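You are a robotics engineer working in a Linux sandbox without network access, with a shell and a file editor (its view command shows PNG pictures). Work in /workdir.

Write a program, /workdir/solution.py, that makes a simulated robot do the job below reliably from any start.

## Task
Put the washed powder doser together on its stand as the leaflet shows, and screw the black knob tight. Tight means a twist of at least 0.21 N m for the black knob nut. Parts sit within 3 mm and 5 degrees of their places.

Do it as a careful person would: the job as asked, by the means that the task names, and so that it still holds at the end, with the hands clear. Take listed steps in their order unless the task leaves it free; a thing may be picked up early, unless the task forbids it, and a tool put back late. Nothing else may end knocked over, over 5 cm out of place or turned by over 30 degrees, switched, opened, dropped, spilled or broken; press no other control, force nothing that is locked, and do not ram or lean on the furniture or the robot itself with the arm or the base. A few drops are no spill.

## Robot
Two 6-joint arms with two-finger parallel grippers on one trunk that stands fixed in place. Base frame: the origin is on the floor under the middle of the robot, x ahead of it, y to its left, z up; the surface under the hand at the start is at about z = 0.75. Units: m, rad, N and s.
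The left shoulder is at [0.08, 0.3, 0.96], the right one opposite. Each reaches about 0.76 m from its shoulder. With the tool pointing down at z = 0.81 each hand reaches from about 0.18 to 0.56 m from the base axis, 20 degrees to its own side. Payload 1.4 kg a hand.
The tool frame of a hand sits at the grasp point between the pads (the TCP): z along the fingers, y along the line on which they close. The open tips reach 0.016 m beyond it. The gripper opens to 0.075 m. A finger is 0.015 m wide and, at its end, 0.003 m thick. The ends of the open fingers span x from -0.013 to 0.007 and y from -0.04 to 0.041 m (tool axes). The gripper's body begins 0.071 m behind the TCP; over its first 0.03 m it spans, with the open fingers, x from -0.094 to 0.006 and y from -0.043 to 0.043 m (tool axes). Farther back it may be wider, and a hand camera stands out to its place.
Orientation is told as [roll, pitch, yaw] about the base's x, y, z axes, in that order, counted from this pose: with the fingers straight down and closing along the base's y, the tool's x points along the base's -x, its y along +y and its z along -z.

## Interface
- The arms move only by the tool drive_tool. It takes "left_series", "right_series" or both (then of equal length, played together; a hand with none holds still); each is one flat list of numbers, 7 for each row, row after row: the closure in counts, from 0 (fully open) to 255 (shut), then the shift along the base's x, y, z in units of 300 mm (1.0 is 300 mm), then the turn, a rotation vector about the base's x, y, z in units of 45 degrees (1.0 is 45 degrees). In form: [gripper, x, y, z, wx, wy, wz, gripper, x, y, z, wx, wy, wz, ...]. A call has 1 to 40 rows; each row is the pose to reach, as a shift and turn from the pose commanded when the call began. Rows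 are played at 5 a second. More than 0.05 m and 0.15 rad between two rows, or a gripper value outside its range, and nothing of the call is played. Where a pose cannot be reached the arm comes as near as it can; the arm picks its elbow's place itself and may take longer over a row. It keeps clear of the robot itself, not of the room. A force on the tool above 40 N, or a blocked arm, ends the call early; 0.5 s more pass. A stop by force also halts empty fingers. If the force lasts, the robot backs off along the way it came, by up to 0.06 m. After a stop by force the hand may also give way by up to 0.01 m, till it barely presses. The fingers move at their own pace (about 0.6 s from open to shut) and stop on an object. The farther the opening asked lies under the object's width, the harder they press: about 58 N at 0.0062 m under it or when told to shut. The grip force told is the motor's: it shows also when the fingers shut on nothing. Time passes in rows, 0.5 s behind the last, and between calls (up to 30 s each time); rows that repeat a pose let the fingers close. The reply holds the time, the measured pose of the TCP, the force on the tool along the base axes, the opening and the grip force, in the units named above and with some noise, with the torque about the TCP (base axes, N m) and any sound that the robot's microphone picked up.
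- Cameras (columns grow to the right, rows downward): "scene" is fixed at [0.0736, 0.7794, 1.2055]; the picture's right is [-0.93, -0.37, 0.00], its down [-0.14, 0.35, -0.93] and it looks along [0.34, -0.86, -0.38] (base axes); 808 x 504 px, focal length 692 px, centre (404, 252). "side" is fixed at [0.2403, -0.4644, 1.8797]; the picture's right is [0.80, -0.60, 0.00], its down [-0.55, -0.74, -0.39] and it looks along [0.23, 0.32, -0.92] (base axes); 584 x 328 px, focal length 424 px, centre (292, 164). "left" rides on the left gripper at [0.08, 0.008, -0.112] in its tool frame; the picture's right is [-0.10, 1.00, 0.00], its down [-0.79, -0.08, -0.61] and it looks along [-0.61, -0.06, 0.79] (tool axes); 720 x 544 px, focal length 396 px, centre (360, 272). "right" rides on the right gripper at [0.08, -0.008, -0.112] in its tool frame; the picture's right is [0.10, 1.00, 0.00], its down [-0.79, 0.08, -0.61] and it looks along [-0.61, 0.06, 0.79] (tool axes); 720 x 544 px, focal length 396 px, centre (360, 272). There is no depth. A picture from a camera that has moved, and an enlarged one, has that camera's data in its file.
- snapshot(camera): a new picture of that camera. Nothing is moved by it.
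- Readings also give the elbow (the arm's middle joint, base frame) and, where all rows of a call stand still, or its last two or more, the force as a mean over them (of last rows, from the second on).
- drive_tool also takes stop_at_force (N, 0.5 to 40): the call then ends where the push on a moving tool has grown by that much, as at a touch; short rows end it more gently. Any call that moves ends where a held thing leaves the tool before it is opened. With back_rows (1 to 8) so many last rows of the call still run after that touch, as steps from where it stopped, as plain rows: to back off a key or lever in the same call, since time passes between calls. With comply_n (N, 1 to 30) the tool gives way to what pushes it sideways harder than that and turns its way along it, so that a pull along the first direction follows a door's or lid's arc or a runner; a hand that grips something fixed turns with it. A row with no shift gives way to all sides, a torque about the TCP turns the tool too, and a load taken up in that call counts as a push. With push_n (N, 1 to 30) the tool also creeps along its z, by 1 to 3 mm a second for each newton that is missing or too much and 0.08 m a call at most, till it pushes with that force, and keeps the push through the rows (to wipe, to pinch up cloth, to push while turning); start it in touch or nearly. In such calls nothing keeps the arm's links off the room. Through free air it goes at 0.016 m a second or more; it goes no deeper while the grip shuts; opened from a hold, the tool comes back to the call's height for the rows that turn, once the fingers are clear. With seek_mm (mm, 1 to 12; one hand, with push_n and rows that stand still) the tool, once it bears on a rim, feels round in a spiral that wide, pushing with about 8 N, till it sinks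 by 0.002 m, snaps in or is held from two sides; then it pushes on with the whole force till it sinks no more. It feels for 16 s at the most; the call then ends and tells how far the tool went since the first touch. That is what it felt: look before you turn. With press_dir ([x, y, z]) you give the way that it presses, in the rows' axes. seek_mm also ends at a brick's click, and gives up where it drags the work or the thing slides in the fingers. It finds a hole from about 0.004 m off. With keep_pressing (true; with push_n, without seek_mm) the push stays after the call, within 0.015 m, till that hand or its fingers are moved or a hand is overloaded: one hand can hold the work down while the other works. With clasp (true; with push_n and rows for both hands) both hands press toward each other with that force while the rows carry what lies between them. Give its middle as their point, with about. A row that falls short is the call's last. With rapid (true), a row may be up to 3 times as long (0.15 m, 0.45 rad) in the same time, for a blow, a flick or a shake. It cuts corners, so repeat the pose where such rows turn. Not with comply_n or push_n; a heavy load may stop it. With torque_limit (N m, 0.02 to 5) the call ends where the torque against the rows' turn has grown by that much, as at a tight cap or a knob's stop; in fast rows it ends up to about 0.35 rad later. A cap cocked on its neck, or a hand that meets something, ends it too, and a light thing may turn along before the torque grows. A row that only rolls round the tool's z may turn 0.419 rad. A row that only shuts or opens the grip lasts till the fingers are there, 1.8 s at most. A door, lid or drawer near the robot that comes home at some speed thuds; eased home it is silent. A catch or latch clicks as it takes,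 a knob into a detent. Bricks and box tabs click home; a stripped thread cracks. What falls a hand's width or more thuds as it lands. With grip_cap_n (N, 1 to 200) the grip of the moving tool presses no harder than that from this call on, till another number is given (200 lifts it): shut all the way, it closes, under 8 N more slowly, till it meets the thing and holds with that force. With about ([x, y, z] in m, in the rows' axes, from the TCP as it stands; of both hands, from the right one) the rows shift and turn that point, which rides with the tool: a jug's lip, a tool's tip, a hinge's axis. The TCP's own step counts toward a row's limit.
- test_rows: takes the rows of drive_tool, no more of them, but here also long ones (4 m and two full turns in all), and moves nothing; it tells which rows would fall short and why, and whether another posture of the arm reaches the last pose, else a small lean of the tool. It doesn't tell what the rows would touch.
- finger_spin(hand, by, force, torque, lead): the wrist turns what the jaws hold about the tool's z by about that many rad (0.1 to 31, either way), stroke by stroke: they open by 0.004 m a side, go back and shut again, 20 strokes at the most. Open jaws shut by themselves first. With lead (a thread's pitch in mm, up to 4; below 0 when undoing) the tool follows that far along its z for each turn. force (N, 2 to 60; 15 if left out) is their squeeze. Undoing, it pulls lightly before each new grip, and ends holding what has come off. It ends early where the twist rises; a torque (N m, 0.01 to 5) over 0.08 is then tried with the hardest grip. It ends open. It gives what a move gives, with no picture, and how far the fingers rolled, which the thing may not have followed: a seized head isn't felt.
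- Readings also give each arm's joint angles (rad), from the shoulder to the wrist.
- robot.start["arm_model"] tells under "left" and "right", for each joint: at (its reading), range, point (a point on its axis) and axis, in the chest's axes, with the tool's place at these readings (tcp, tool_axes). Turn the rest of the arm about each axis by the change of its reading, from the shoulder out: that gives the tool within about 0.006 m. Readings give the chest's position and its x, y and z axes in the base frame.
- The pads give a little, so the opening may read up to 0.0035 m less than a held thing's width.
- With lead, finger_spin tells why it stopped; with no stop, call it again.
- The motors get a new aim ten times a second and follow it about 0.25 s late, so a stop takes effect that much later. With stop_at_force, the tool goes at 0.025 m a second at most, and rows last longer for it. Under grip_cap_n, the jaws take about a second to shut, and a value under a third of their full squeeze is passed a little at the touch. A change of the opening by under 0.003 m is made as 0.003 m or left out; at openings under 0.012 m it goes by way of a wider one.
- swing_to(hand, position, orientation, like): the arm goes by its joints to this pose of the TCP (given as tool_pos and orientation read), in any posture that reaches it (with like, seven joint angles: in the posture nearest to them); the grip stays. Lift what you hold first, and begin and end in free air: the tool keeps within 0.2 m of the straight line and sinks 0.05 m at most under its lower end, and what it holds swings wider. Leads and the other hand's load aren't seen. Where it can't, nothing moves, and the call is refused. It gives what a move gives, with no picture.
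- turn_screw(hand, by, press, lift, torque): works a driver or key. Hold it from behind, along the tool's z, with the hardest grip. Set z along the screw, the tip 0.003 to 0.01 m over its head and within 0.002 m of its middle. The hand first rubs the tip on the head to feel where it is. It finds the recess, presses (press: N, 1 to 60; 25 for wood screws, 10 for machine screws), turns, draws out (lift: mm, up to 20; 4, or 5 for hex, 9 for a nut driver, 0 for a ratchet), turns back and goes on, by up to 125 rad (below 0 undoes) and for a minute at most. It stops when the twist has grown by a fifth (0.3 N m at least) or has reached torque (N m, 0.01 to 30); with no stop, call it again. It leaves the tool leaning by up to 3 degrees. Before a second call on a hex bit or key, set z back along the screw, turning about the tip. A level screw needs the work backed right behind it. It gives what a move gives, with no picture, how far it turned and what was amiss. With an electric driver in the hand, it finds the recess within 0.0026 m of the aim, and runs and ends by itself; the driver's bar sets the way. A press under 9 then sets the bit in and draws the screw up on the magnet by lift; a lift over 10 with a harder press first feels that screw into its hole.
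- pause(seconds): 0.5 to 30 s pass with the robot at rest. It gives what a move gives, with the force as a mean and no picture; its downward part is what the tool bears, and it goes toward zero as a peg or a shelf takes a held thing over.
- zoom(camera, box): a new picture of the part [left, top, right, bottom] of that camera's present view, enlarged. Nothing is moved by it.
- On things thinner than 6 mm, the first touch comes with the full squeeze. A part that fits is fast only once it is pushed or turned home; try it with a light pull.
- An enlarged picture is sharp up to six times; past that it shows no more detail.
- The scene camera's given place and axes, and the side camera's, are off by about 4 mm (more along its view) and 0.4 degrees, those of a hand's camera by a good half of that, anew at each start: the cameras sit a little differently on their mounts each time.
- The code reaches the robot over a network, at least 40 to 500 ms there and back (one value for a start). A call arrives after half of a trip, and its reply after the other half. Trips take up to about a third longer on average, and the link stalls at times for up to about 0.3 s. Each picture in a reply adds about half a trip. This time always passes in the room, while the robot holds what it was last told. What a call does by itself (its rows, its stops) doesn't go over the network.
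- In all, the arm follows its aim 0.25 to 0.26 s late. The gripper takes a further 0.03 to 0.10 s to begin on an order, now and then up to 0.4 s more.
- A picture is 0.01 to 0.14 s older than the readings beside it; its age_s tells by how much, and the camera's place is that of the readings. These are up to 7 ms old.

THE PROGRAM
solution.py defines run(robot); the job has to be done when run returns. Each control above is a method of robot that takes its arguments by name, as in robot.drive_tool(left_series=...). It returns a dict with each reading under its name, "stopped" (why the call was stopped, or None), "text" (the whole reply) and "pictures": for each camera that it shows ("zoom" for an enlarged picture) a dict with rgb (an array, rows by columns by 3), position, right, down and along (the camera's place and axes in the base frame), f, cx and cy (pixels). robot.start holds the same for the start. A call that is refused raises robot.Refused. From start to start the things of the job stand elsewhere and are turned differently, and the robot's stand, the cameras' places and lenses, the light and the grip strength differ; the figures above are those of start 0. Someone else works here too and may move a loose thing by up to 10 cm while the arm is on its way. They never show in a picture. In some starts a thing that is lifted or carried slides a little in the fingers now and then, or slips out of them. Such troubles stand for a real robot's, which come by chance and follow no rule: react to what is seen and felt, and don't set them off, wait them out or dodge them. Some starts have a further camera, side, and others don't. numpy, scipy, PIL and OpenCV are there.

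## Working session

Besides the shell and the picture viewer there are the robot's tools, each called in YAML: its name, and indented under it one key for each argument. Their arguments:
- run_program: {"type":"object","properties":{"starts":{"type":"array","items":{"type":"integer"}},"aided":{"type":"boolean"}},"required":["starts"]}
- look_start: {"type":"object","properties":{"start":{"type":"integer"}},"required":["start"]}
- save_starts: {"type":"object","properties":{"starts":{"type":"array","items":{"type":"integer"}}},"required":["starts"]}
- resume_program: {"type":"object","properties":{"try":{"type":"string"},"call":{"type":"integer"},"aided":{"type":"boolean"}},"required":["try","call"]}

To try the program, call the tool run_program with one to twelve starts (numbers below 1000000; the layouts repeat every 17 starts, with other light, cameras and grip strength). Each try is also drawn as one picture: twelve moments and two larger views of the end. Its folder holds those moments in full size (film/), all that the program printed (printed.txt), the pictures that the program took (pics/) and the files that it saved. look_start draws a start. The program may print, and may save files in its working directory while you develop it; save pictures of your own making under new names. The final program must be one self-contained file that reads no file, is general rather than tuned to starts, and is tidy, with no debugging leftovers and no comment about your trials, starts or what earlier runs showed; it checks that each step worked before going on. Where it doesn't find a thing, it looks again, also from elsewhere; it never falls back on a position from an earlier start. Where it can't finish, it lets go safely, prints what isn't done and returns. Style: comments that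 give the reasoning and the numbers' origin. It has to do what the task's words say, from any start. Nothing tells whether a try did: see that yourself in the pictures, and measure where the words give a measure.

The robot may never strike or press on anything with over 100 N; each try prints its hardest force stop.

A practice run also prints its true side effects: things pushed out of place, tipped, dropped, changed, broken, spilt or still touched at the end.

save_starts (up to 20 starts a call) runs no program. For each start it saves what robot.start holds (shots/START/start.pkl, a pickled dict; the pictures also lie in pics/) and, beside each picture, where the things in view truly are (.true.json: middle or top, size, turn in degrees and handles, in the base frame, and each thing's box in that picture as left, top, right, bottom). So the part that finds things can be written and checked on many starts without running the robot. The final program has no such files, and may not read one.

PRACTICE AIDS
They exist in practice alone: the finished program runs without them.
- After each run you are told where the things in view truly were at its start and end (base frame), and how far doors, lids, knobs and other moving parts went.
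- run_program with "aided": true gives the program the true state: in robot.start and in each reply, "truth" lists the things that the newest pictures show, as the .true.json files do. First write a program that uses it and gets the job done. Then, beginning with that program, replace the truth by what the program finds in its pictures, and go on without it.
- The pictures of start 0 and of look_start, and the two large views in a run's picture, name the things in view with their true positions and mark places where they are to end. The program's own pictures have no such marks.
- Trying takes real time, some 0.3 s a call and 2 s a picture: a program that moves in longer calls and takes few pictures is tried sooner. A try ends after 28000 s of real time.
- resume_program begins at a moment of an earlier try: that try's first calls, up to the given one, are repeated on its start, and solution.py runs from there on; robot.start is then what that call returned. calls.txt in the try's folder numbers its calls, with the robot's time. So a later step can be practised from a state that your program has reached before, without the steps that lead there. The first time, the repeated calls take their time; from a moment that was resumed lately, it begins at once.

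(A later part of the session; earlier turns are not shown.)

```bash
cd /workdir; cat src/4_workplace.py
```

```text
# ------------------------------------------------------------------------------------ workplace

ROOMY = 30 * MM  # gaps beyond this aren't told apart
GOOD_FIT = 0.6   # share of edge points found; a true match has about 0.8, a chance one 0.4


def gap(points, bodies, table=True):
    """Least distance of the points from these bodies and from the table."""
    least = min(ROOMY, points[:, 2].min() - TABLE) if table else ROOMY
    for body in bodies:
        near = points[np.linalg.norm(points - body.middle, axis=1) < body.shape.extent + ROOMY]
        if len(near):
            least = min(least, body.shape.clearance(apply(inverse(body.T), near)))
    return least


def gap_between(balls, others):
    distances = np.linalg.norm(balls[0][:, None] - others[0], axis=2)
    return (distances - balls[1][:, None] - others[1]).min()


def viewpoint(arm, point, azimuth, elevation, distance):
    """A tool pose whose camera has the point 17 degrees off the tool's z, clear of the fingers."""
    R = tool_axes(azimuth, 73 * DEG - elevation)
    eye = point - distance * (heading(azimuth) * np.cos(elevation) - UP * np.sin(elevation))
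    return pose(eye - R @ arm.mount[:3, 3], R)


class Workplace:
    """Both arms and all that is known of the table: the stand, the loose parts, the fitted ones."""

    def __init__(self, robot):
        self.arms = [Arm(robot, "left"), Arm(robot, "right")]
        self.stand, self.backdrop = None, None
        self.loose, self.fitted = [], []
        self.sightings = []  # (arm, its angles, its camera's pose in the stand's frame, covariance)

    def other(self, arm):
        return self.arms[arm is self.arms[0]]

    def built(self):
        return [self.stand, *self.fitted] if self.stand else []

    def obstacles(self, but=None):
        return [body for body in (*self.built(), self.backdrop, *self.loose) if body and body is not but]

    def scene(self):
        """All that can hide something in a picture."""
        return self.built() + self.loose

    def hands(self):
        return [Body(hand_shape(round(arm.opening, 3)), Frame(arm.pose)) for arm in self.arms]

    # Getting about

    def room(self, arm, q, opening):
        """The least gap that the hand and its load leave to anything at these angles."""
        T = arm.pose_at(q)
        points = apply(T, hand_points(round(opening, 3)))
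        if arm.load:
            points = np.vstack([points, apply(T @ arm.grasp, arm.load.shape.points)])
        other = self.other(arm)
        return min(gap(points, self.obstacles()), gap_between(arm.balls(q), other.balls(other.q)))

    def raised(self, arm, q, height):
        """Angles with the tool lifted to this height, drawn back where its reach ends."""
        T = arm.pose_at(q)
        for back in np.arange(0, 0.16, 0.02):
            above = arm.angles(shifted(T, UP * max(height - T[2, 3], 0) - back * heading(arm.bearing(T[:3, 3]))), q)
            if above is not None:
                return above
        return q

    def route(self, arm, goal):
        """A path of angles to the goal that keeps 15 mm clear, by the lowest way that does."""
        need = min(15 * MM, *(self.room(arm, q, arm.opening) - 2 * MM for q in (arm.q, goal)))
        ways = [[]]
        for height in TABLE + np.array([0.1, 0.18, 0.24, 0.3]):
            up, over = self.raised(arm, arm.q, height), self.raised(arm, goal, height)
            ways += [[up], [over], [up, over]]
        ways.append([up, self.parked(arm), over])
        for way in ways:
            path = []
            for a, b in zip([arm.q, *way], [*way, goal]):
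                step = step_between(arm.pose_at(a), arm.pose_at(b))
                length = max(np.linalg.norm(step[:3]), 0.3 * np.linalg.norm(step[3:]), 0.2 * np.abs(b - a).max())
                if length > MM:
                    path += list(a + np.outer(eased(2 + int(length / 0.022)), b - a))
            if all(self.room(arm, q, arm.opening) > need for q in path[len(path) // 2:] + path[:len(path) // 2]):
                return path
        return None

    def travel(self, arm, goal):
        """Go to these angles through free air; the other arm makes room if it has to."""
        other = self.other(arm)
        path = self.route(arm, goal) if gap_between(arm.balls(goal), other.balls(other.q)) > 10 * MM else None
        if path is None and not other.load and np.abs(other.q - self.parked(other)).max() > 0.1:
            other.follow(self.route(other, self.parked(other)) or [other.q])
            path = self.route(arm, goal)
        if path is None:
            raise Trouble("there is no free way for the %s hand" % arm.name)
        return arm.follow(path) if path else None

    def parked(self, arm):
        """Angles that have the hand high up on its own side."""
        return arm.angles(pose([0.33, arm.side * 0.38, 1.02], tool_axes(arm.side * 10 * DEG, 30 * DEG)))

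    # Seeing

    def look(self, arm, at=None, width=None):
        """A view from a hand's camera; enlarged, if a point and a width (m) to show are given."""
        box = None
        if at is not None:
            lens, at = arm.lens, apply(inverse(arm.pose @ arm.mount), at)
            half = lens.size / 2 * min(1, lens.scale(at) * width / lens.size[0])
            middle = np.clip(lens.project(at), half, lens.size - half)
            box = [int(x) for x in (*(middle - half), *(middle + half))]
        return View(arm.picture(box), Frame(arm.pose @ arm.mount), arm, self.hands())

    def find_fingers(self, arm, views):
        """Correct the camera's place on the hand by where the open fingers show in its pictures."""
        views = [copy.copy(view) for view in views]
        for view in views:
            view.frame, view.hands = Frame(arm.given_mount), []
        fingers = Body(finger_outline(arm.opening), Frame(np.eye(4)))
        slide(views, fingers, (), grid(*[(8 * MM, MM)] * 3), 0.7 * MM)
        fingers.frame.expect(fingers.T, spread(3 * MM, 3 * MM, 1e-4, 1e-4))
        share, _ = fit(views, [fingers], reaches=(4, 3, 2, 2))[fingers]
        note("fingers", arm.name, fingers.T[:3, 3] * 1000, share)  #dev
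        if share > 0.35:
            arm.mount = shifted(arm.given_mount, -fingers.T[:3, 3])

    def sight(self, view):
        """Keep where a view that was fitted to the stand had its camera."""
        self.sightings.append((view.arm, view.q, inverse(self.stand.T) @ view.frame.T, view.frame.posterior))

    def calibrate(self, with_stand=False):
        """Find the joints' offsets that explain all sightings, and at first the stand's place too.

        The joints' zeros are off by about 0.03 rad and have 0.002 rad of play; the cameras are
        turned on their mounts by about 0.3 degrees.  The stand is level and of known height.
        """
        doubt = np.r_[np.tile(np.r_[[0.03] * 6, [0.7 * MM] * 3, [0.3 * DEG] * 3], 2), [1 if with_stand else 1e-9] * 3]
        for _ in range(4 if with_stand else 1):
            normal = np.diag(doubt ** -2)
            pull = -normal @ np.concatenate([x for arm in self.arms for x in (arm.offsets, arm.flange)] + [np.zeros(3)])
            for arm, q, seen, covariance in self.sightings:
                tool, seen = arm.pose_at(q), self.stand.T @ seen
                eye, R, first = seen[:3, 3], tool[:3, :3], 12 * self.arms.index(arm)
                J = np.zeros((6, 27))
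                J[:, first:first + 6] = joints = arm.jacobian(q + arm.offsets, eye)
                J[:3, first + 6:first + 9] = R
                J[:, first + 9:first + 12] = np.c_[cross(R.T, eye - tool[:3, 3]), R.T].T
                J[:2, 24:26] = -np.eye(2)
                J[:, 26] = -np.r_[cross(UP, eye - self.stand.T[:3, 3]), UP]
                weight = np.linalg.inv(2 * covariance + 0.002 ** 2 * joints @ joints.T
                                       + spread(0.4 * MM, 0.4 * MM, 0.001, 0.001))
                miss = step_between(tool @ arm.mount, seen)
                weight /= 1 + (miss @ weight @ miss / 30) * (not with_stand)  # a wrong fit counts little
                normal += J.T @ weight @ J
                pull += J.T @ weight @ miss
            step = np.linalg.solve(normal, pull)
            for arm, change in zip(self.arms, step[:24].reshape(2, 12)):
                arm.offsets, arm.flange = arm.offsets + change[:6], arm.flange + change[6:]
            self.stand.frame.T = nudged(self.stand.T, np.r_[step[24:26], 0, 0, 0, step[26]])

    def sight_stand(self, view):
        """Find the stand in a view from an arm that isn't calibrated yet."""
        T = find_stand(view)
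        note("find_stand", view.arm.name, None if T is None else show(T))  #dev
        if T is None:
            return False
        if not self.stand:
            self.stand = Body(STAND, Frame(upright([*T[:2, 3], TABLE + STAND_HEIGHT], yaw_of(T))))
            self.backdrop = Body(BACKDROP, self.stand.frame)
        view.frame.expect(self.stand.T @ inverse(T) @ view.frame.T, spread(0.01, 0.01, 2 * DEG, 2 * DEG))
        view.hands = [Body(hand_shape(FULLY_OPEN), Frame(view.frame.T @ inverse(view.arm.mount)))]
        fit([view], [self.stand], reaches=(3, 2))
        self.sight(view)
        self.calibrate(with_stand=True)
        return True

    def survey(self):
        """Look the table over with both hands: calibrate the arms and find the loose parts."""
        views = []
        for arm in self.arms:  # straight up first: what lies below is not known yet
            arm.move(shifted(arm.pose, [-0.04, 0, 0.09]), pace=0.03)
            self.travel(arm, self.parked(arm))
        for arm in self.arms:
            own = []
            for azimuth, tilt in ((-35, 25), (-55, 25), (-15, 25), (-35, 14), (-35, 42)):
                own.append(self.look_over(arm, (0.38, 0.16, 1.02), azimuth, tilt))
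                if self.sight_stand(own[-1]):
                    break
            else:
                raise Trouble("the stand was not found")
            # Unlike postures tell the joints' offsets apart.
            middle = apply(self.stand.T, [0, 0, 0.01])
            for turned, elevation, distance in ((25, 28, 0.3), (-20, 30, 0.27), (0, 50, 0.33)):
                azimuth = arm.bearing(middle) + arm.side * turned * DEG
                goals = (arm.angles(viewpoint(arm, middle, azimuth, (elevation - lower) * DEG, distance + lower * 0.004))
                         for lower in range(0, 16, 3))
                goal = next((q for q in goals if q is not None), None)
                if goal is not None:
                    self.travel(arm, goal)
                    own.append(self.look(arm))
                    self.sight_stand(own[-1])
            for place, azimuth, tilt in TABLE_VIEWS[:2]:
                own.append(self.look_over(arm, place, azimuth, tilt))
            self.find_fingers(arm, own)
            views += own
        self.calibrate(with_stand=True)
        note("stand", show(self.stand.T), [(a.offsets * 1000, a.flange * 1000) for a in self.arms])  #dev
        for view in views:
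            tool = view.arm.pose_at(view.q)
            view.frame, view.hands = Frame(tool @ view.arm.mount), [Body(hand_shape(FULLY_OPEN), Frame(tool))]
        self.take_stock(views)

    def missing(self):
        """The kinds of the parts whose place isn't known."""
        wanted = list(ORDER)
        for body in self.fitted + self.loose + [arm.load for arm in self.arms if arm.load]:
            wanted.remove(body.kind)
        return wanted

    def is_free(self, place, radius):
        """Whether a round thing of this radius could stand here without meeting a known one."""
        return gap(np.array([place + UP * 5 * MM, place + UP * 15 * MM]), [self.stand, *self.loose], table=False) \
            > min(radius - 4 * MM, ROOMY - MM)

    def take_stock(self, views):
        """Look for the missing parts in these views, the large ones first, since their hubs and
        holes could pass for small ones.  Every view that shows a place votes on what is there."""
        places = grid((0.28, 2 * MM), (0.74, 2 * MM), 0) + [0.5, 0, TABLE]
        places = places[apply(inverse(self.stand.T), places)[:, 1] < 0.15]
        for kind in sorted(set(self.missing()), key=lambda kind: -kind.shape.extent):
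            found = []
            for view in views:
                near = places[np.linalg.norm(places - view.eye, axis=1) < 0.6]
                for place in ring_places(view, kind, self.scene(), near):
                    if self.is_free(place, kind.girth) and all(np.linalg.norm(place - b.T[:3, 3]) > 8 * MM for b in found):
                        body, share, _ = match_on_table([view], kind, upright(place), self.scene(), 3 * MM, any_yaw=True)
                        if share > GOOD_FIT + 0.05:
                            found.append(body)
            for votes, body in sorted((self.vote(views, body) for body in found), key=lambda vote: -vote[0]):
                note("vote", kind.name, show(body.T), votes)  #dev
                if votes > 15 and kind in self.missing() and self.is_free(body.T[:3, 3], kind.girth):
                    self.loose.append(body)

    def vote(self, views, body):
        """By how many edge points a part's fits beat a bare pass, and the best of those fits."""
        votes = []
        for view in views:
            if len(visible_edges(view, body, self.scene())[0]) > 40:
                again, share, count = match_on_table([view], body.kind, body.T, self.scene(), 4 * MM, any_yaw=view.shows(view.project(body.middle), 60))
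                votes.append((count * (share - GOOD_FIT), again))
        return sum(vote for vote, _ in votes), max(votes, key=lambda vote: vote[0], default=(0, body))[1]

    def search(self, near=None):
        """Look over the table, from the nearest to a point on, till no part is missing."""
        stations = [(arm, *station) for arm in self.arms for station in TABLE_VIEWS if not arm.load]
        if near is not None:
            stations.sort(key=lambda s: np.hypot(s[1][0] + 0.05 - near[0], s[0].side * s[1][1] - near[1]))
        views = []
        for station in stations:
            if not self.missing():
                return
            views.append(self.look_over(*station))
            self.take_stock(views[-2:])
        if self.missing():
            raise Trouble("the %s was not found" % self.missing()[0].name)

    def look_over(self, arm, place, azimuth, tilt):
        x, y, z = place
        goals = (arm.angles(pose([x, arm.side * y, z], tool_axes(arm.side * azimuth * DEG, (tilt + more) * DEG)))
                 for more in range(0, 40, 4))
        self.travel(arm, next(q for q in goals if q is not None))
        return self.look(arm)


# Tool poses (place, azimuth, tilt; as for the left hand) that between them show the whole table.
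TABLE_VIEWS = [((0.36, 0.2, 0.97), -10, 5), ((0.44, 0.36, 0.98), 0, 22),
               ((0.26, 0.42, 0.97), 20, 0), ((0.4, 0.04, 0.98), -35, 15), ((0.24, 0.12, 0.97), -20, -5),
               ((0.44, 0.5, 1.0), 15, 30), ((0.46, 0.2, 1.02), 5, 35)]
```

```bash
cd /workdir; cat src/5_job.py; cat dev/hooks.py dev/state.py dev/r2.py dev/build.py dev/off.py
```

```text
# ------------------------------------------------------------------------------------------ job

GRIP_FORCE = 30        # N; firm for parts of a few hundred grams, mild for the thin hopper
FINGER_ROOM = 7 * MM   # between an open finger and the part

# How to move a part: with which arm, grip, tilt and azimuth, and the pose it is to end in.
Plan = collections.namedtuple("Plan", "cost arm grip tilt azimuth goal")


class Lost(Trouble):
    """A part is not where it was thought to be, on the table or in the fingers."""


def holding(place, grip, azimuth, tilt):
    """The tool's pose that grips an upright part: the fingers' lowest corners astride its axis."""
    R = tool_axes(azimuth, tilt)
    return pose(place + UP * grip[1] - heading(azimuth) * MM - R @ FINGERTIP, R)


def backed(T, fraction=1.0):
    """On the way by which the hand comes to a part and leaves it: from behind and above."""
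    return shifted(T, fraction * (UP * 25 * MM - T[:3, 2] * 35 * MM))


def opening_for(grip):
    return round(min(FULLY_OPEN, 2 * (grip[0] + FINGER_ROOM)), 3)


class Job(Workplace):

    # Planning

    def effort(self, arm, place, grip, azimuth, tilt, lift, obstacles):
        """How awkward it is to hold a part at a place and to lift it; infinite if it can't be done."""
        T = holding(place, grip, azimuth, tilt)
        q, leeway = None, 1.0
        for at in (T, backed(T), shifted(T, UP * lift)):
            q = arm.angles(at, q)
            if q is None:
                return np.inf
            leeway = min(leeway, arm.leeway(q))
        # The fingertips come close to what lies under them by design, so they are let off 6 mm.
        points = hand_points(opening_for(grip))
        clear = min(gap(apply(at, points) + np.outer(points[:, 2] > 0, UP * 6 * MM), obstacles)
                    for at in (T, backed(T, 0.5), backed(T)))
        if clear < 3 * MM:
            return np.inf
        return (max(0, 12 * MM - clear) / (4 * MM)) ** 2 + (max(0, 0.35 - leeway) / 0.2) ** 2 \
            + abs(wrapped(azimuth - arm.bearing(place))) + abs(tilt - 30 * DEG)

    def plan(self, part, start, goal, lift):
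        """The best way to take a part from the pose start to the pose goal, or None.

        Far from the shoulder the tool has to be tilted.  The part stays upright only if the tilt
        is the same at both ends, and a keyed part turns by as much as the tool's azimuth does.
        """
        kind, obstacles, plans = part.kind, self.obstacles(but=part), []
        for arm, grip, tilt in itertools.product(self.arms, kind.grips, np.arange(15, 66, 5) * DEG):
            def efforts(T, rise, azimuths):
                return [self.effort(arm, T[:3, 3], grip, a, tilt, rise, obstacles) for a in azimuths]

            # The hand's reach is longest straight ahead.
            if any(arm.angles(holding(T[:3, 3] + UP * rise, grip, arm.bearing(T[:3, 3]), tilt)) is None
                   for T, rise in ((start, 0.04), (goal, lift))):
                continue
            fan = np.arange(-60, 61, 6 if kind.period else 15) * DEG
            takes = arm.bearing(start[:3, 3]) + fan
            taking = efforts(start, 0.04, takes)
            if kind.period:
                turned = yaw_of(goal) - yaw_of(start)
                for cost, take in zip(taking, takes):
                    put = arm.bearing(goal[:3, 3]) + wrapped(take + turned - arm.bearing(goal[:3, 3]), kind.period)
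                    if cost < np.inf:
                        plans.append((cost + efforts(goal, lift, [put])[0], arm, grip, tilt, take, put))
            else:
                puts = arm.bearing(goal[:3, 3]) + fan
                putting = efforts(goal, lift, puts)
                plans.append((min(taking) + min(putting), arm, grip, tilt, takes[np.argmin(taking)], puts[np.argmin(putting)]))
        cost, arm, grip, tilt, take, put = min(plans, key=lambda plan: plan[0], default=(np.inf,) * 6)
        if cost == np.inf:
            return None
        return Plan(cost, arm, grip, tilt, take, upright(goal[:3, 3], yaw_of(start) + put - take))

    def seat(self, kind):
        """The pose in which the next part of this kind is to end."""
        wheel = next((body for body in self.fitted if body.kind is WHEEL), None)
        T = self.stand.T @ pose(kind.seat)
        if kind is CUP:  # from the rear to the front, so that no cup is in the hand's way
            holes = [apply(wheel.T, np.r_[hole, 0.4] * MM) for hole in CUP_HOLES]
            holes = [p for p in holes if all(np.linalg.norm(p - body.T[:3, 3]) > 0.02 for body in self.fitted)]
            return upright(max(holes, key=lambda p: np.linalg.norm(p - self.arms[1].pivots[0])))
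        return upright(T[:3, 3], yaw_of(wheel.T)) if kind is YELLOW else T

    # Taking a part from the table

    def recheck(self, arm, part, reach):
        """Look at a part again from close by and note where it is now."""
        view = self.look(arm)
        scene = [body for body in self.scene() if body is not part]
        seen, share, count = match_on_table([view], part.kind, part.T, scene, reach, any_yaw=False)
        note("recheck", part.kind.name, show(seen.T), "was", show(part.T), share, count)  #dev
        overlay([view], [seen], scene, "recheck")  #dev
        if share < GOOD_FIT:
            self.loose.remove(part)
            raise Lost("the %s is no longer where it was seen" % part.kind.name)
        part.frame.T = seen.T

    def pick(self, part, plan):
        arm, yaw = plan.arm, yaw_of(part.T)

        def grasp_pose():
            turned = wrapped(yaw_of(part.T) - yaw, part.kind.period) if part.kind.period else 0
            return holding(part.T[:3, 3], plan.grip, plan.azimuth + turned, plan.tilt)

        arm.open(opening_for(plan.grip))
        self.travel(arm, arm.angles(backed(grasp_pose())))
        self.recheck(arm, part, 10 * MM)
        onward = grasp_pose()[:3, 3] - backed(grasp_pose())[:3, 3]
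        onward /= np.linalg.norm(onward)
        arm.arrive(backed(grasp_pose(), 0.6), onward, within=2 * MM, tries=2)
        if arm.opening - 2 * plan.grip[0] < FINGER_ROOM:  # the hopper leaves 1.5 mm a side
            for _ in range(3):
                self.recheck(arm, part, 4 * MM)
                if abs(step_between(arm.pose, backed(grasp_pose(), 0.6))[:3] @ arm.pose[:3, 1]) < 0.8 * MM:
                    break
                arm.arrive(backed(grasp_pose(), 0.6), onward, tries=1)
        arm.move(grasp_pose(), touching=True)
        for _ in range(3):
            self.recheck(arm, part, 4 * MM)
            miss = step_between(arm.pose, grasp_pose())[:3]
            note("grasp miss", miss * 1000)  #dev
            if np.linalg.norm(miss[:2]) < 2.5 * MM and abs(miss[2]) < 1.8 * MM:
                break
            arm.arrive(grasp_pose(), onward, tries=1)
        arm.shut(GRIP_FORCE)
        if abs(arm.opening - 2 * plan.grip[0] + 1.5 * MM) > 3.5 * MM:
            self.let_go(arm, plan.grip)
            self.loose.remove(part)
            raise Lost("the fingers did not close on the %s" % part.kind.name)
        self.loose.remove(part)
        arm.load, arm.grasp = part, inverse(arm.pose) @ part.T
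        arm.grasp[1, 3] = 0  # the fingers have centred it
        arm.width = arm.opening
        arm.move(shifted(arm.pose, UP * 0.035))
        self.check_grip(arm)

    def check_grip(self, arm):
        if arm.opening < arm.width - 4 * MM:
            kind, arm.load = arm.load.kind, None
            raise Lost("the %s slipped out of the fingers" % kind.name)

    def let_go(self, arm, grip):
        arm.relax()
        arm.open(opening_for(grip))
        arm.move(backed(arm.pose, 0.3), pace=0.006)
        arm.move(backed(arm.pose, 0.7))

    # Putting a part on the stand

    def attend(self, watcher, part):
        """Bring the free hand's camera to where it sees the held part across the other's view."""
        worker = self.other(watcher)
        part.frame.T = worker.pose @ worker.grasp
        points, hiders = apply(part.T, part.shape.points[::3]), self.scene() + self.hands()
        hiders.pop(len(self.scene()) + self.arms.index(watcher))
        point, best = part.T[:3, 3] - UP * 0.015, (0, None)
        for turned, elevation, distance in itertools.product((-45, -30, -15, 0, 15), (22, 32), (0.28, 0.34, 0.42)):
            azimuth = watcher.bearing(point) + watcher.side * turned * DEG
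            T = viewpoint(watcher, point, azimuth, elevation * DEG, distance)
            q = watcher.angles(T)
            if q is not None and self.room(watcher, q, FULLY_OPEN) > 25 * MM:
                across = abs(heading(azimuth) @ worker.pose[:3, 1])
                merit = unhidden(points, apply(T, watcher.mount[:3, 3]), hiders).mean() * (0.3 + across) \
                    * (1 + elevation / 100 - distance) * (1.1 if np.abs(q - watcher.q).max() < 0.25 else 1)
                best = max(best, (merit, q), key=lambda choice: choice[0])
        if best[1] is None:
            raise Trouble("there is no place from which to watch the stand")
        if watcher.opening < FULLY_OPEN - 2 * MM:
            watcher.open(FULLY_OPEN)
        self.travel(watcher, best[1])

    def measure(self, part, arms, doubt):
        """Fit a part at the stand, with the cameras, to the stand and to what is on it already.

        doubt is the covariance of its present pose.  Returns the share of its edges found.
        """
        middle = (apply(self.stand.T, [0, 0, 0.015]) + part.middle) / 2
        views = [self.look(arm) if arm.load else self.look(arm, middle, 0.27) for arm in arms]
        built, scene = self.built(), self.scene() + [part]
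        for view in views:
            view.frame.expect(view.frame.T, spread(2 * MM, 2 * MM, 0.3 * DEG, 0.3 * DEG))
            before = view.frame.T
            fit([view], built, scene, reaches=(10, 7, 5))
            for hand in view.hands:  # they are known relative to the camera, not to the stand
                hand.frame.T = view.frame.T @ inverse(before) @ hand.T
            if view.arm.load:
                part.frame.T = view.frame.T @ inverse(before) @ part.T
        expected = part.T
        slide(views, part, scene, grid(*[(4 * MM, MM)] * 3), 0.7 * MM)
        found = part.T
        part.frame.expect(expected, doubt)
        part.frame.T = found
        shares = fit(views, [part, *built], scene, reaches=(5, 4, 3, 2, 2, 2))
        part.frame.covariance = None
        note("measure", part.kind.name, show(inverse(self.stand.T) @ part.T), "sd", np.sqrt(np.diag(part.frame.posterior)) * 1000,  #dev
             "moved", step_between(expected, part.T) * 1000, [(round(float(s), 2), int(n)) for s, n in shares.values()], [step_between(v.frame.prior, v.frame.T) * 1000 for v in views])  #dev
        overlay(views, [part, *built], scene, "measure")  #dev
        if shares[self.stand][0] > GOOD_FIT:
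            for view in views:
                self.sight(view)
        return shares[part][0]

    def watch(self, arm):
        """Find by both cameras where the held part is, and so how it sits in the fingers."""
        self.check_grip(arm)
        part = arm.load
        part.frame.T = arm.pose @ arm.grasp
        share = self.measure(part, self.arms, spread(3 * MM, 3 * MM, 2 * DEG, 2 * DEG if part.kind.period else 1e-4))
        if share < GOOD_FIT - 0.1:
            raise Trouble("the %s can't be made out in the fingers" % part.kind.name)
        arm.grasp = inverse(arm.pose) @ part.T

    def put_on(self, arm, plan):
        part, kind, goal = arm.load, arm.load.kind, plan.goal

        def above(height):
            return shifted(goal, UP * height) @ inverse(arm.grasp)

        def height():
            return (arm.pose @ arm.grasp)[2, 3] - goal[2, 3]

        self.travel(arm, arm.angles(above(kind.entry + 18 * MM), slack=0.03))
        self.check_grip(arm)
        self.attend(self.other(arm), part)
        arm.arrive(above(kind.entry + 6 * MM), within=2 * MM, tries=2)
        for attempt in range(10):
            self.watch(arm)
            miss = step_between(part.T, goal)
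            aside = np.linalg.norm(miss[:2]) + 0.5 * kind.key * abs(miss[5])
            note("lined up?", miss * 1000, "aside", aside * 1000, "gap", (height() - kind.entry) * 1000)  #dev
            if aside < (0.9 + 0.1 * attempt) * MM and lean_of(part.T) < (1 + 0.2 * attempt) * DEG:
                # The fingertips may land on the stand before the part does; it slides the rest.
                floor = max(0, -gap(apply(above(0), hand_points(round(arm.opening, 3))), self.built()))
                if self.lower(arm, lambda: height() - floor):
                    return
                arm.move(shifted(arm.pose, UP * max(kind.entry + 8 * MM - height(), 0)), touching=True)
            arm.arrive(above(kind.entry + 3.5 * MM), tries=2, within=1.5 * MM)
        raise Trouble("the %s would not go in" % kind.name)

    def lower(self, arm, height):
        """Let the held part down onto its seat.  Returns whether it got there."""
        entry = arm.load.kind.entry
        while True:
            before = height()
            wanted = max(min(before - 10 * MM, entry - 6 * MM), before - 20 * MM, -3 * MM)
            arm.move(shifted(arm.pose, UP * (wanted - before)), pace=0.005, touching=True)
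            self.check_grip(arm)
            note("lowered", before * 1000, wanted * 1000, height() * 1000)  #dev
            if height() > max(wanted, 0) + 2.5 * MM:
                before = height()
                arm.wiggle(10 * MM, 3 * MM)
                self.check_grip(arm)
                note("wiggled", before * 1000, height() * 1000)  #dev
                if height() > max(before - 2 * MM, 3 * MM):
                    return False
            if height() < 2.5 * MM:
                return True

    def assemble(self, kind):
        """One step of the leaflet."""
        goal = self.seat(kind)
        options = [(self.plan(part, part.T, goal, kind.entry + 20 * MM), part) for part in self.loose if part.kind is kind]
        plan, part = min((o for o in options if o[0]), key=lambda o: o[0].cost, default=(None, None))
        if plan is None:
            raise Trouble("no hand can bring the %s to the stand" % kind.name)
        note("PLAN", kind.name, plan.cost, plan.arm.name, plan.grip * 1000, plan.tilt / DEG, plan.azimuth / DEG, show(plan.goal))  #dev
        self.pick(part, plan)
        self.put_on(plan.arm, plan)
        self.let_go(plan.arm, plan.grip)
        part.frame.T = plan.goal
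        self.measure(part, self.arms, spread(2 * MM, 3 * MM, 2 * DEG, 3 * DEG if kind.period else 1e-4))
        note("SEATED", kind.name, step_between(plan.goal, part.T) * 1000)  #dev
        part.frame.T = upright(plan.goal[:3, 3], yaw_of(part.T))
        self.fitted.append(part)
        self.calibrate()
# ---- development hooks
import pickle, time, os
np.set_printoptions(suppress=True, precision=1, linewidth=220, floatmode="fixed")
LOGF = open("log.txt", "a") if not os.environ.get("OFFLINE") else None
CALLS = [0]
T0 = time.time()
def note(*a):
    s = "[%d %.0fs] " % (CALLS[0], time.time() - T0) + " ".join(("%.2f" % x if isinstance(x, float) else str(x)) for x in a)
    if LOGF: LOGF.write(s + "\n"); LOGF.flush()
    else: print(s)
def note_call(arm, reply, n):
    t = reply["text"]
    extra = [l for l in t.split("\n") if any(w in l.lower() for w in ("sound", "reach", "stop", "thud", "click", "crack", "slip", "left the"))]
    T = arm.pose
    note("  drive", arm.name, n, "t=%.0f" % reply.get("clock", -1), T[:3, 3] * 1000, "w=%.1f" % (arm.opening * 1000), "lead", (arm.command - arm.q) * 1000,
         "F", np.array(reply[arm.name + "_ft_force"]), "Mz %.2f" % arm.torque[2], reply["stopped"] or "", " | ".join(extra)[:300])
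def show(T): return "%s yaw %.1f lean %.1f" % (T[:3, 3] * 1000, yaw_of(T) / DEG, lean_of(T) / DEG)
def overlay(views, bodies, scene, tag):
    ims = []
    for view in views:
        im = cv2.resize(np.ascontiguousarray(view.rgb[..., ::-1]), None, fx=1.5, fy=1.5, interpolation=cv2.INTER_CUBIC)
        for k, b in enumerate(bodies):
            p, _ = visible_edges(view, b, list(bodies) + [s for s in scene if s not in bodies])
            for u in view.project(apply(b.T, p)):
                cv2.circle(im, tuple(int(x) for x in ((u + .5) * 1.5 - .5) * 16), 14, (0, 0, 255) if b.kind else (0, 255, 0), -1, cv2.LINE_AA, 4)
        ims.append(cv2.resize(im[::-1, ::-1], (int(im.shape[1] * 816 / im.shape[0]), 816)))
    cv2.imwrite("ov_%03d_%s.jpg" % (CALLS[0], tag.replace(" ", "_")), np.hstack(ims))
class Counted:
    def __init__(self, robot):
        self.r = robot; self.start = robot.start; self.Refused = robot.Refused; self.replies = []
    def __getattr__(self, name):
        f = getattr(self.r, name)
        def call(**k):
            CALLS[0] += 1
            r = f(**k)
            if "truth" in r and name in ("snapshot", "zoom") and TRUTH:
                note("    truth", [(t["name"][:9], t["centre"], t["yaw"], t["tilt"]) for t in r["truth"] if "tub" not in t["name"] and "leaf" not in t["name"]])
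            return r
        return call
    def __reduce__(self): return (int, ())
TRUTH = False
KINDS = {k.name: k for k in ORDER}
def save(job, tag):
    B = lambda b: b and (b.kind.name, b.T)
    D = dict(calls=CALLS[0], stand=job.stand.T, loose=[B(b) for b in job.loose], fitted=[B(b) for b in job.fitted],
             sight=[(job.arms.index(s[0]), *s[1:]) for s in job.sightings], start={k: v for k, v in job.arms[0].robot.start.items()},
             arms=[{k: (B(v) if k == "load" else v) for k, v in vars(a).items() if k not in ("robot", "lens")} for a in job.arms])
    if tag != "0": D["start"] = dict(D["start"], pictures={k: v for k, v in D["start"]["pictures"].items() if k in ("left", "right")})
    pickle.dump(D, open("state_%s.pkl" % tag, "wb"))
    note("CHECKPOINT", tag, "call", CALLS[0])
def load(robot, path):
    D = pickle.load(open(path, "rb"))
    robot = Counted(robot); robot.start = D["start"]; CALLS[0] = D["calls"]
    job = Job(robot)
    B = lambda b: b and Body(KINDS[b[0]].shape, Frame(b[1]), kind=KINDS[b[0]])
    job.stand = Body(STAND, Frame(D["stand"])); job.backdrop = Body(BACKDROP, job.stand.frame)
    job.loose, job.fitted = [B(b) for b in D["loose"]], [B(b) for b in D["fitted"]]
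    job.sightings = [(job.arms[s[0]], *s[1:]) for s in D["sight"]]
    for a, d in zip(job.arms, D["arms"]):
        vars(a).update(d); a.load = B(a.load)
    return job
import traceback
def run(robot):
    job = Job(Counted(robot))
    try:
        job.survey(); job.search(); save(job, "0")
        for n, kind in enumerate(ORDER[:8]):
            job.assemble(kind); save(job, str(n + 1))
    except Exception:
        note(traceback.format_exc()); print(traceback.format_exc()[-600:])
import sys, glob, re
"""build.py [final] | build.py extra.py  -> solution.py"""
src = "\n\n".join(open(f).read().rstrip("\n") + "\n" for f in sorted(glob.glob("/workdir/src/*.py")))
if sys.argv[1:2] == ["final"]:
    src = "".join(l for l in src.splitlines(True) if not l.rstrip().endswith("#dev"))
else:
    src += "\n\n" + open("/workdir/dev/hooks.py").read()
    for f in sys.argv[1:]:
        src += "\n\n" + open(f).read()
open("/workdir/solution.py", "w").write(src)
compile(src, "solution.py", "exec")
print(len(src.splitlines()), "lines")
import os, glob
os.environ["OFFLINE"] = "1"
for _f in sorted(glob.glob("/workdir/src/*.py")) + ["/workdir/dev/hooks.py"]:
    exec(compile(open(_f).read(), _f, "exec"))
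class Fake:
    Refused = RuntimeError
    def __init__(s, n): s.start = pickle.load(open(f"/workdir/shots/{n}/start.pkl", "rb"))
```

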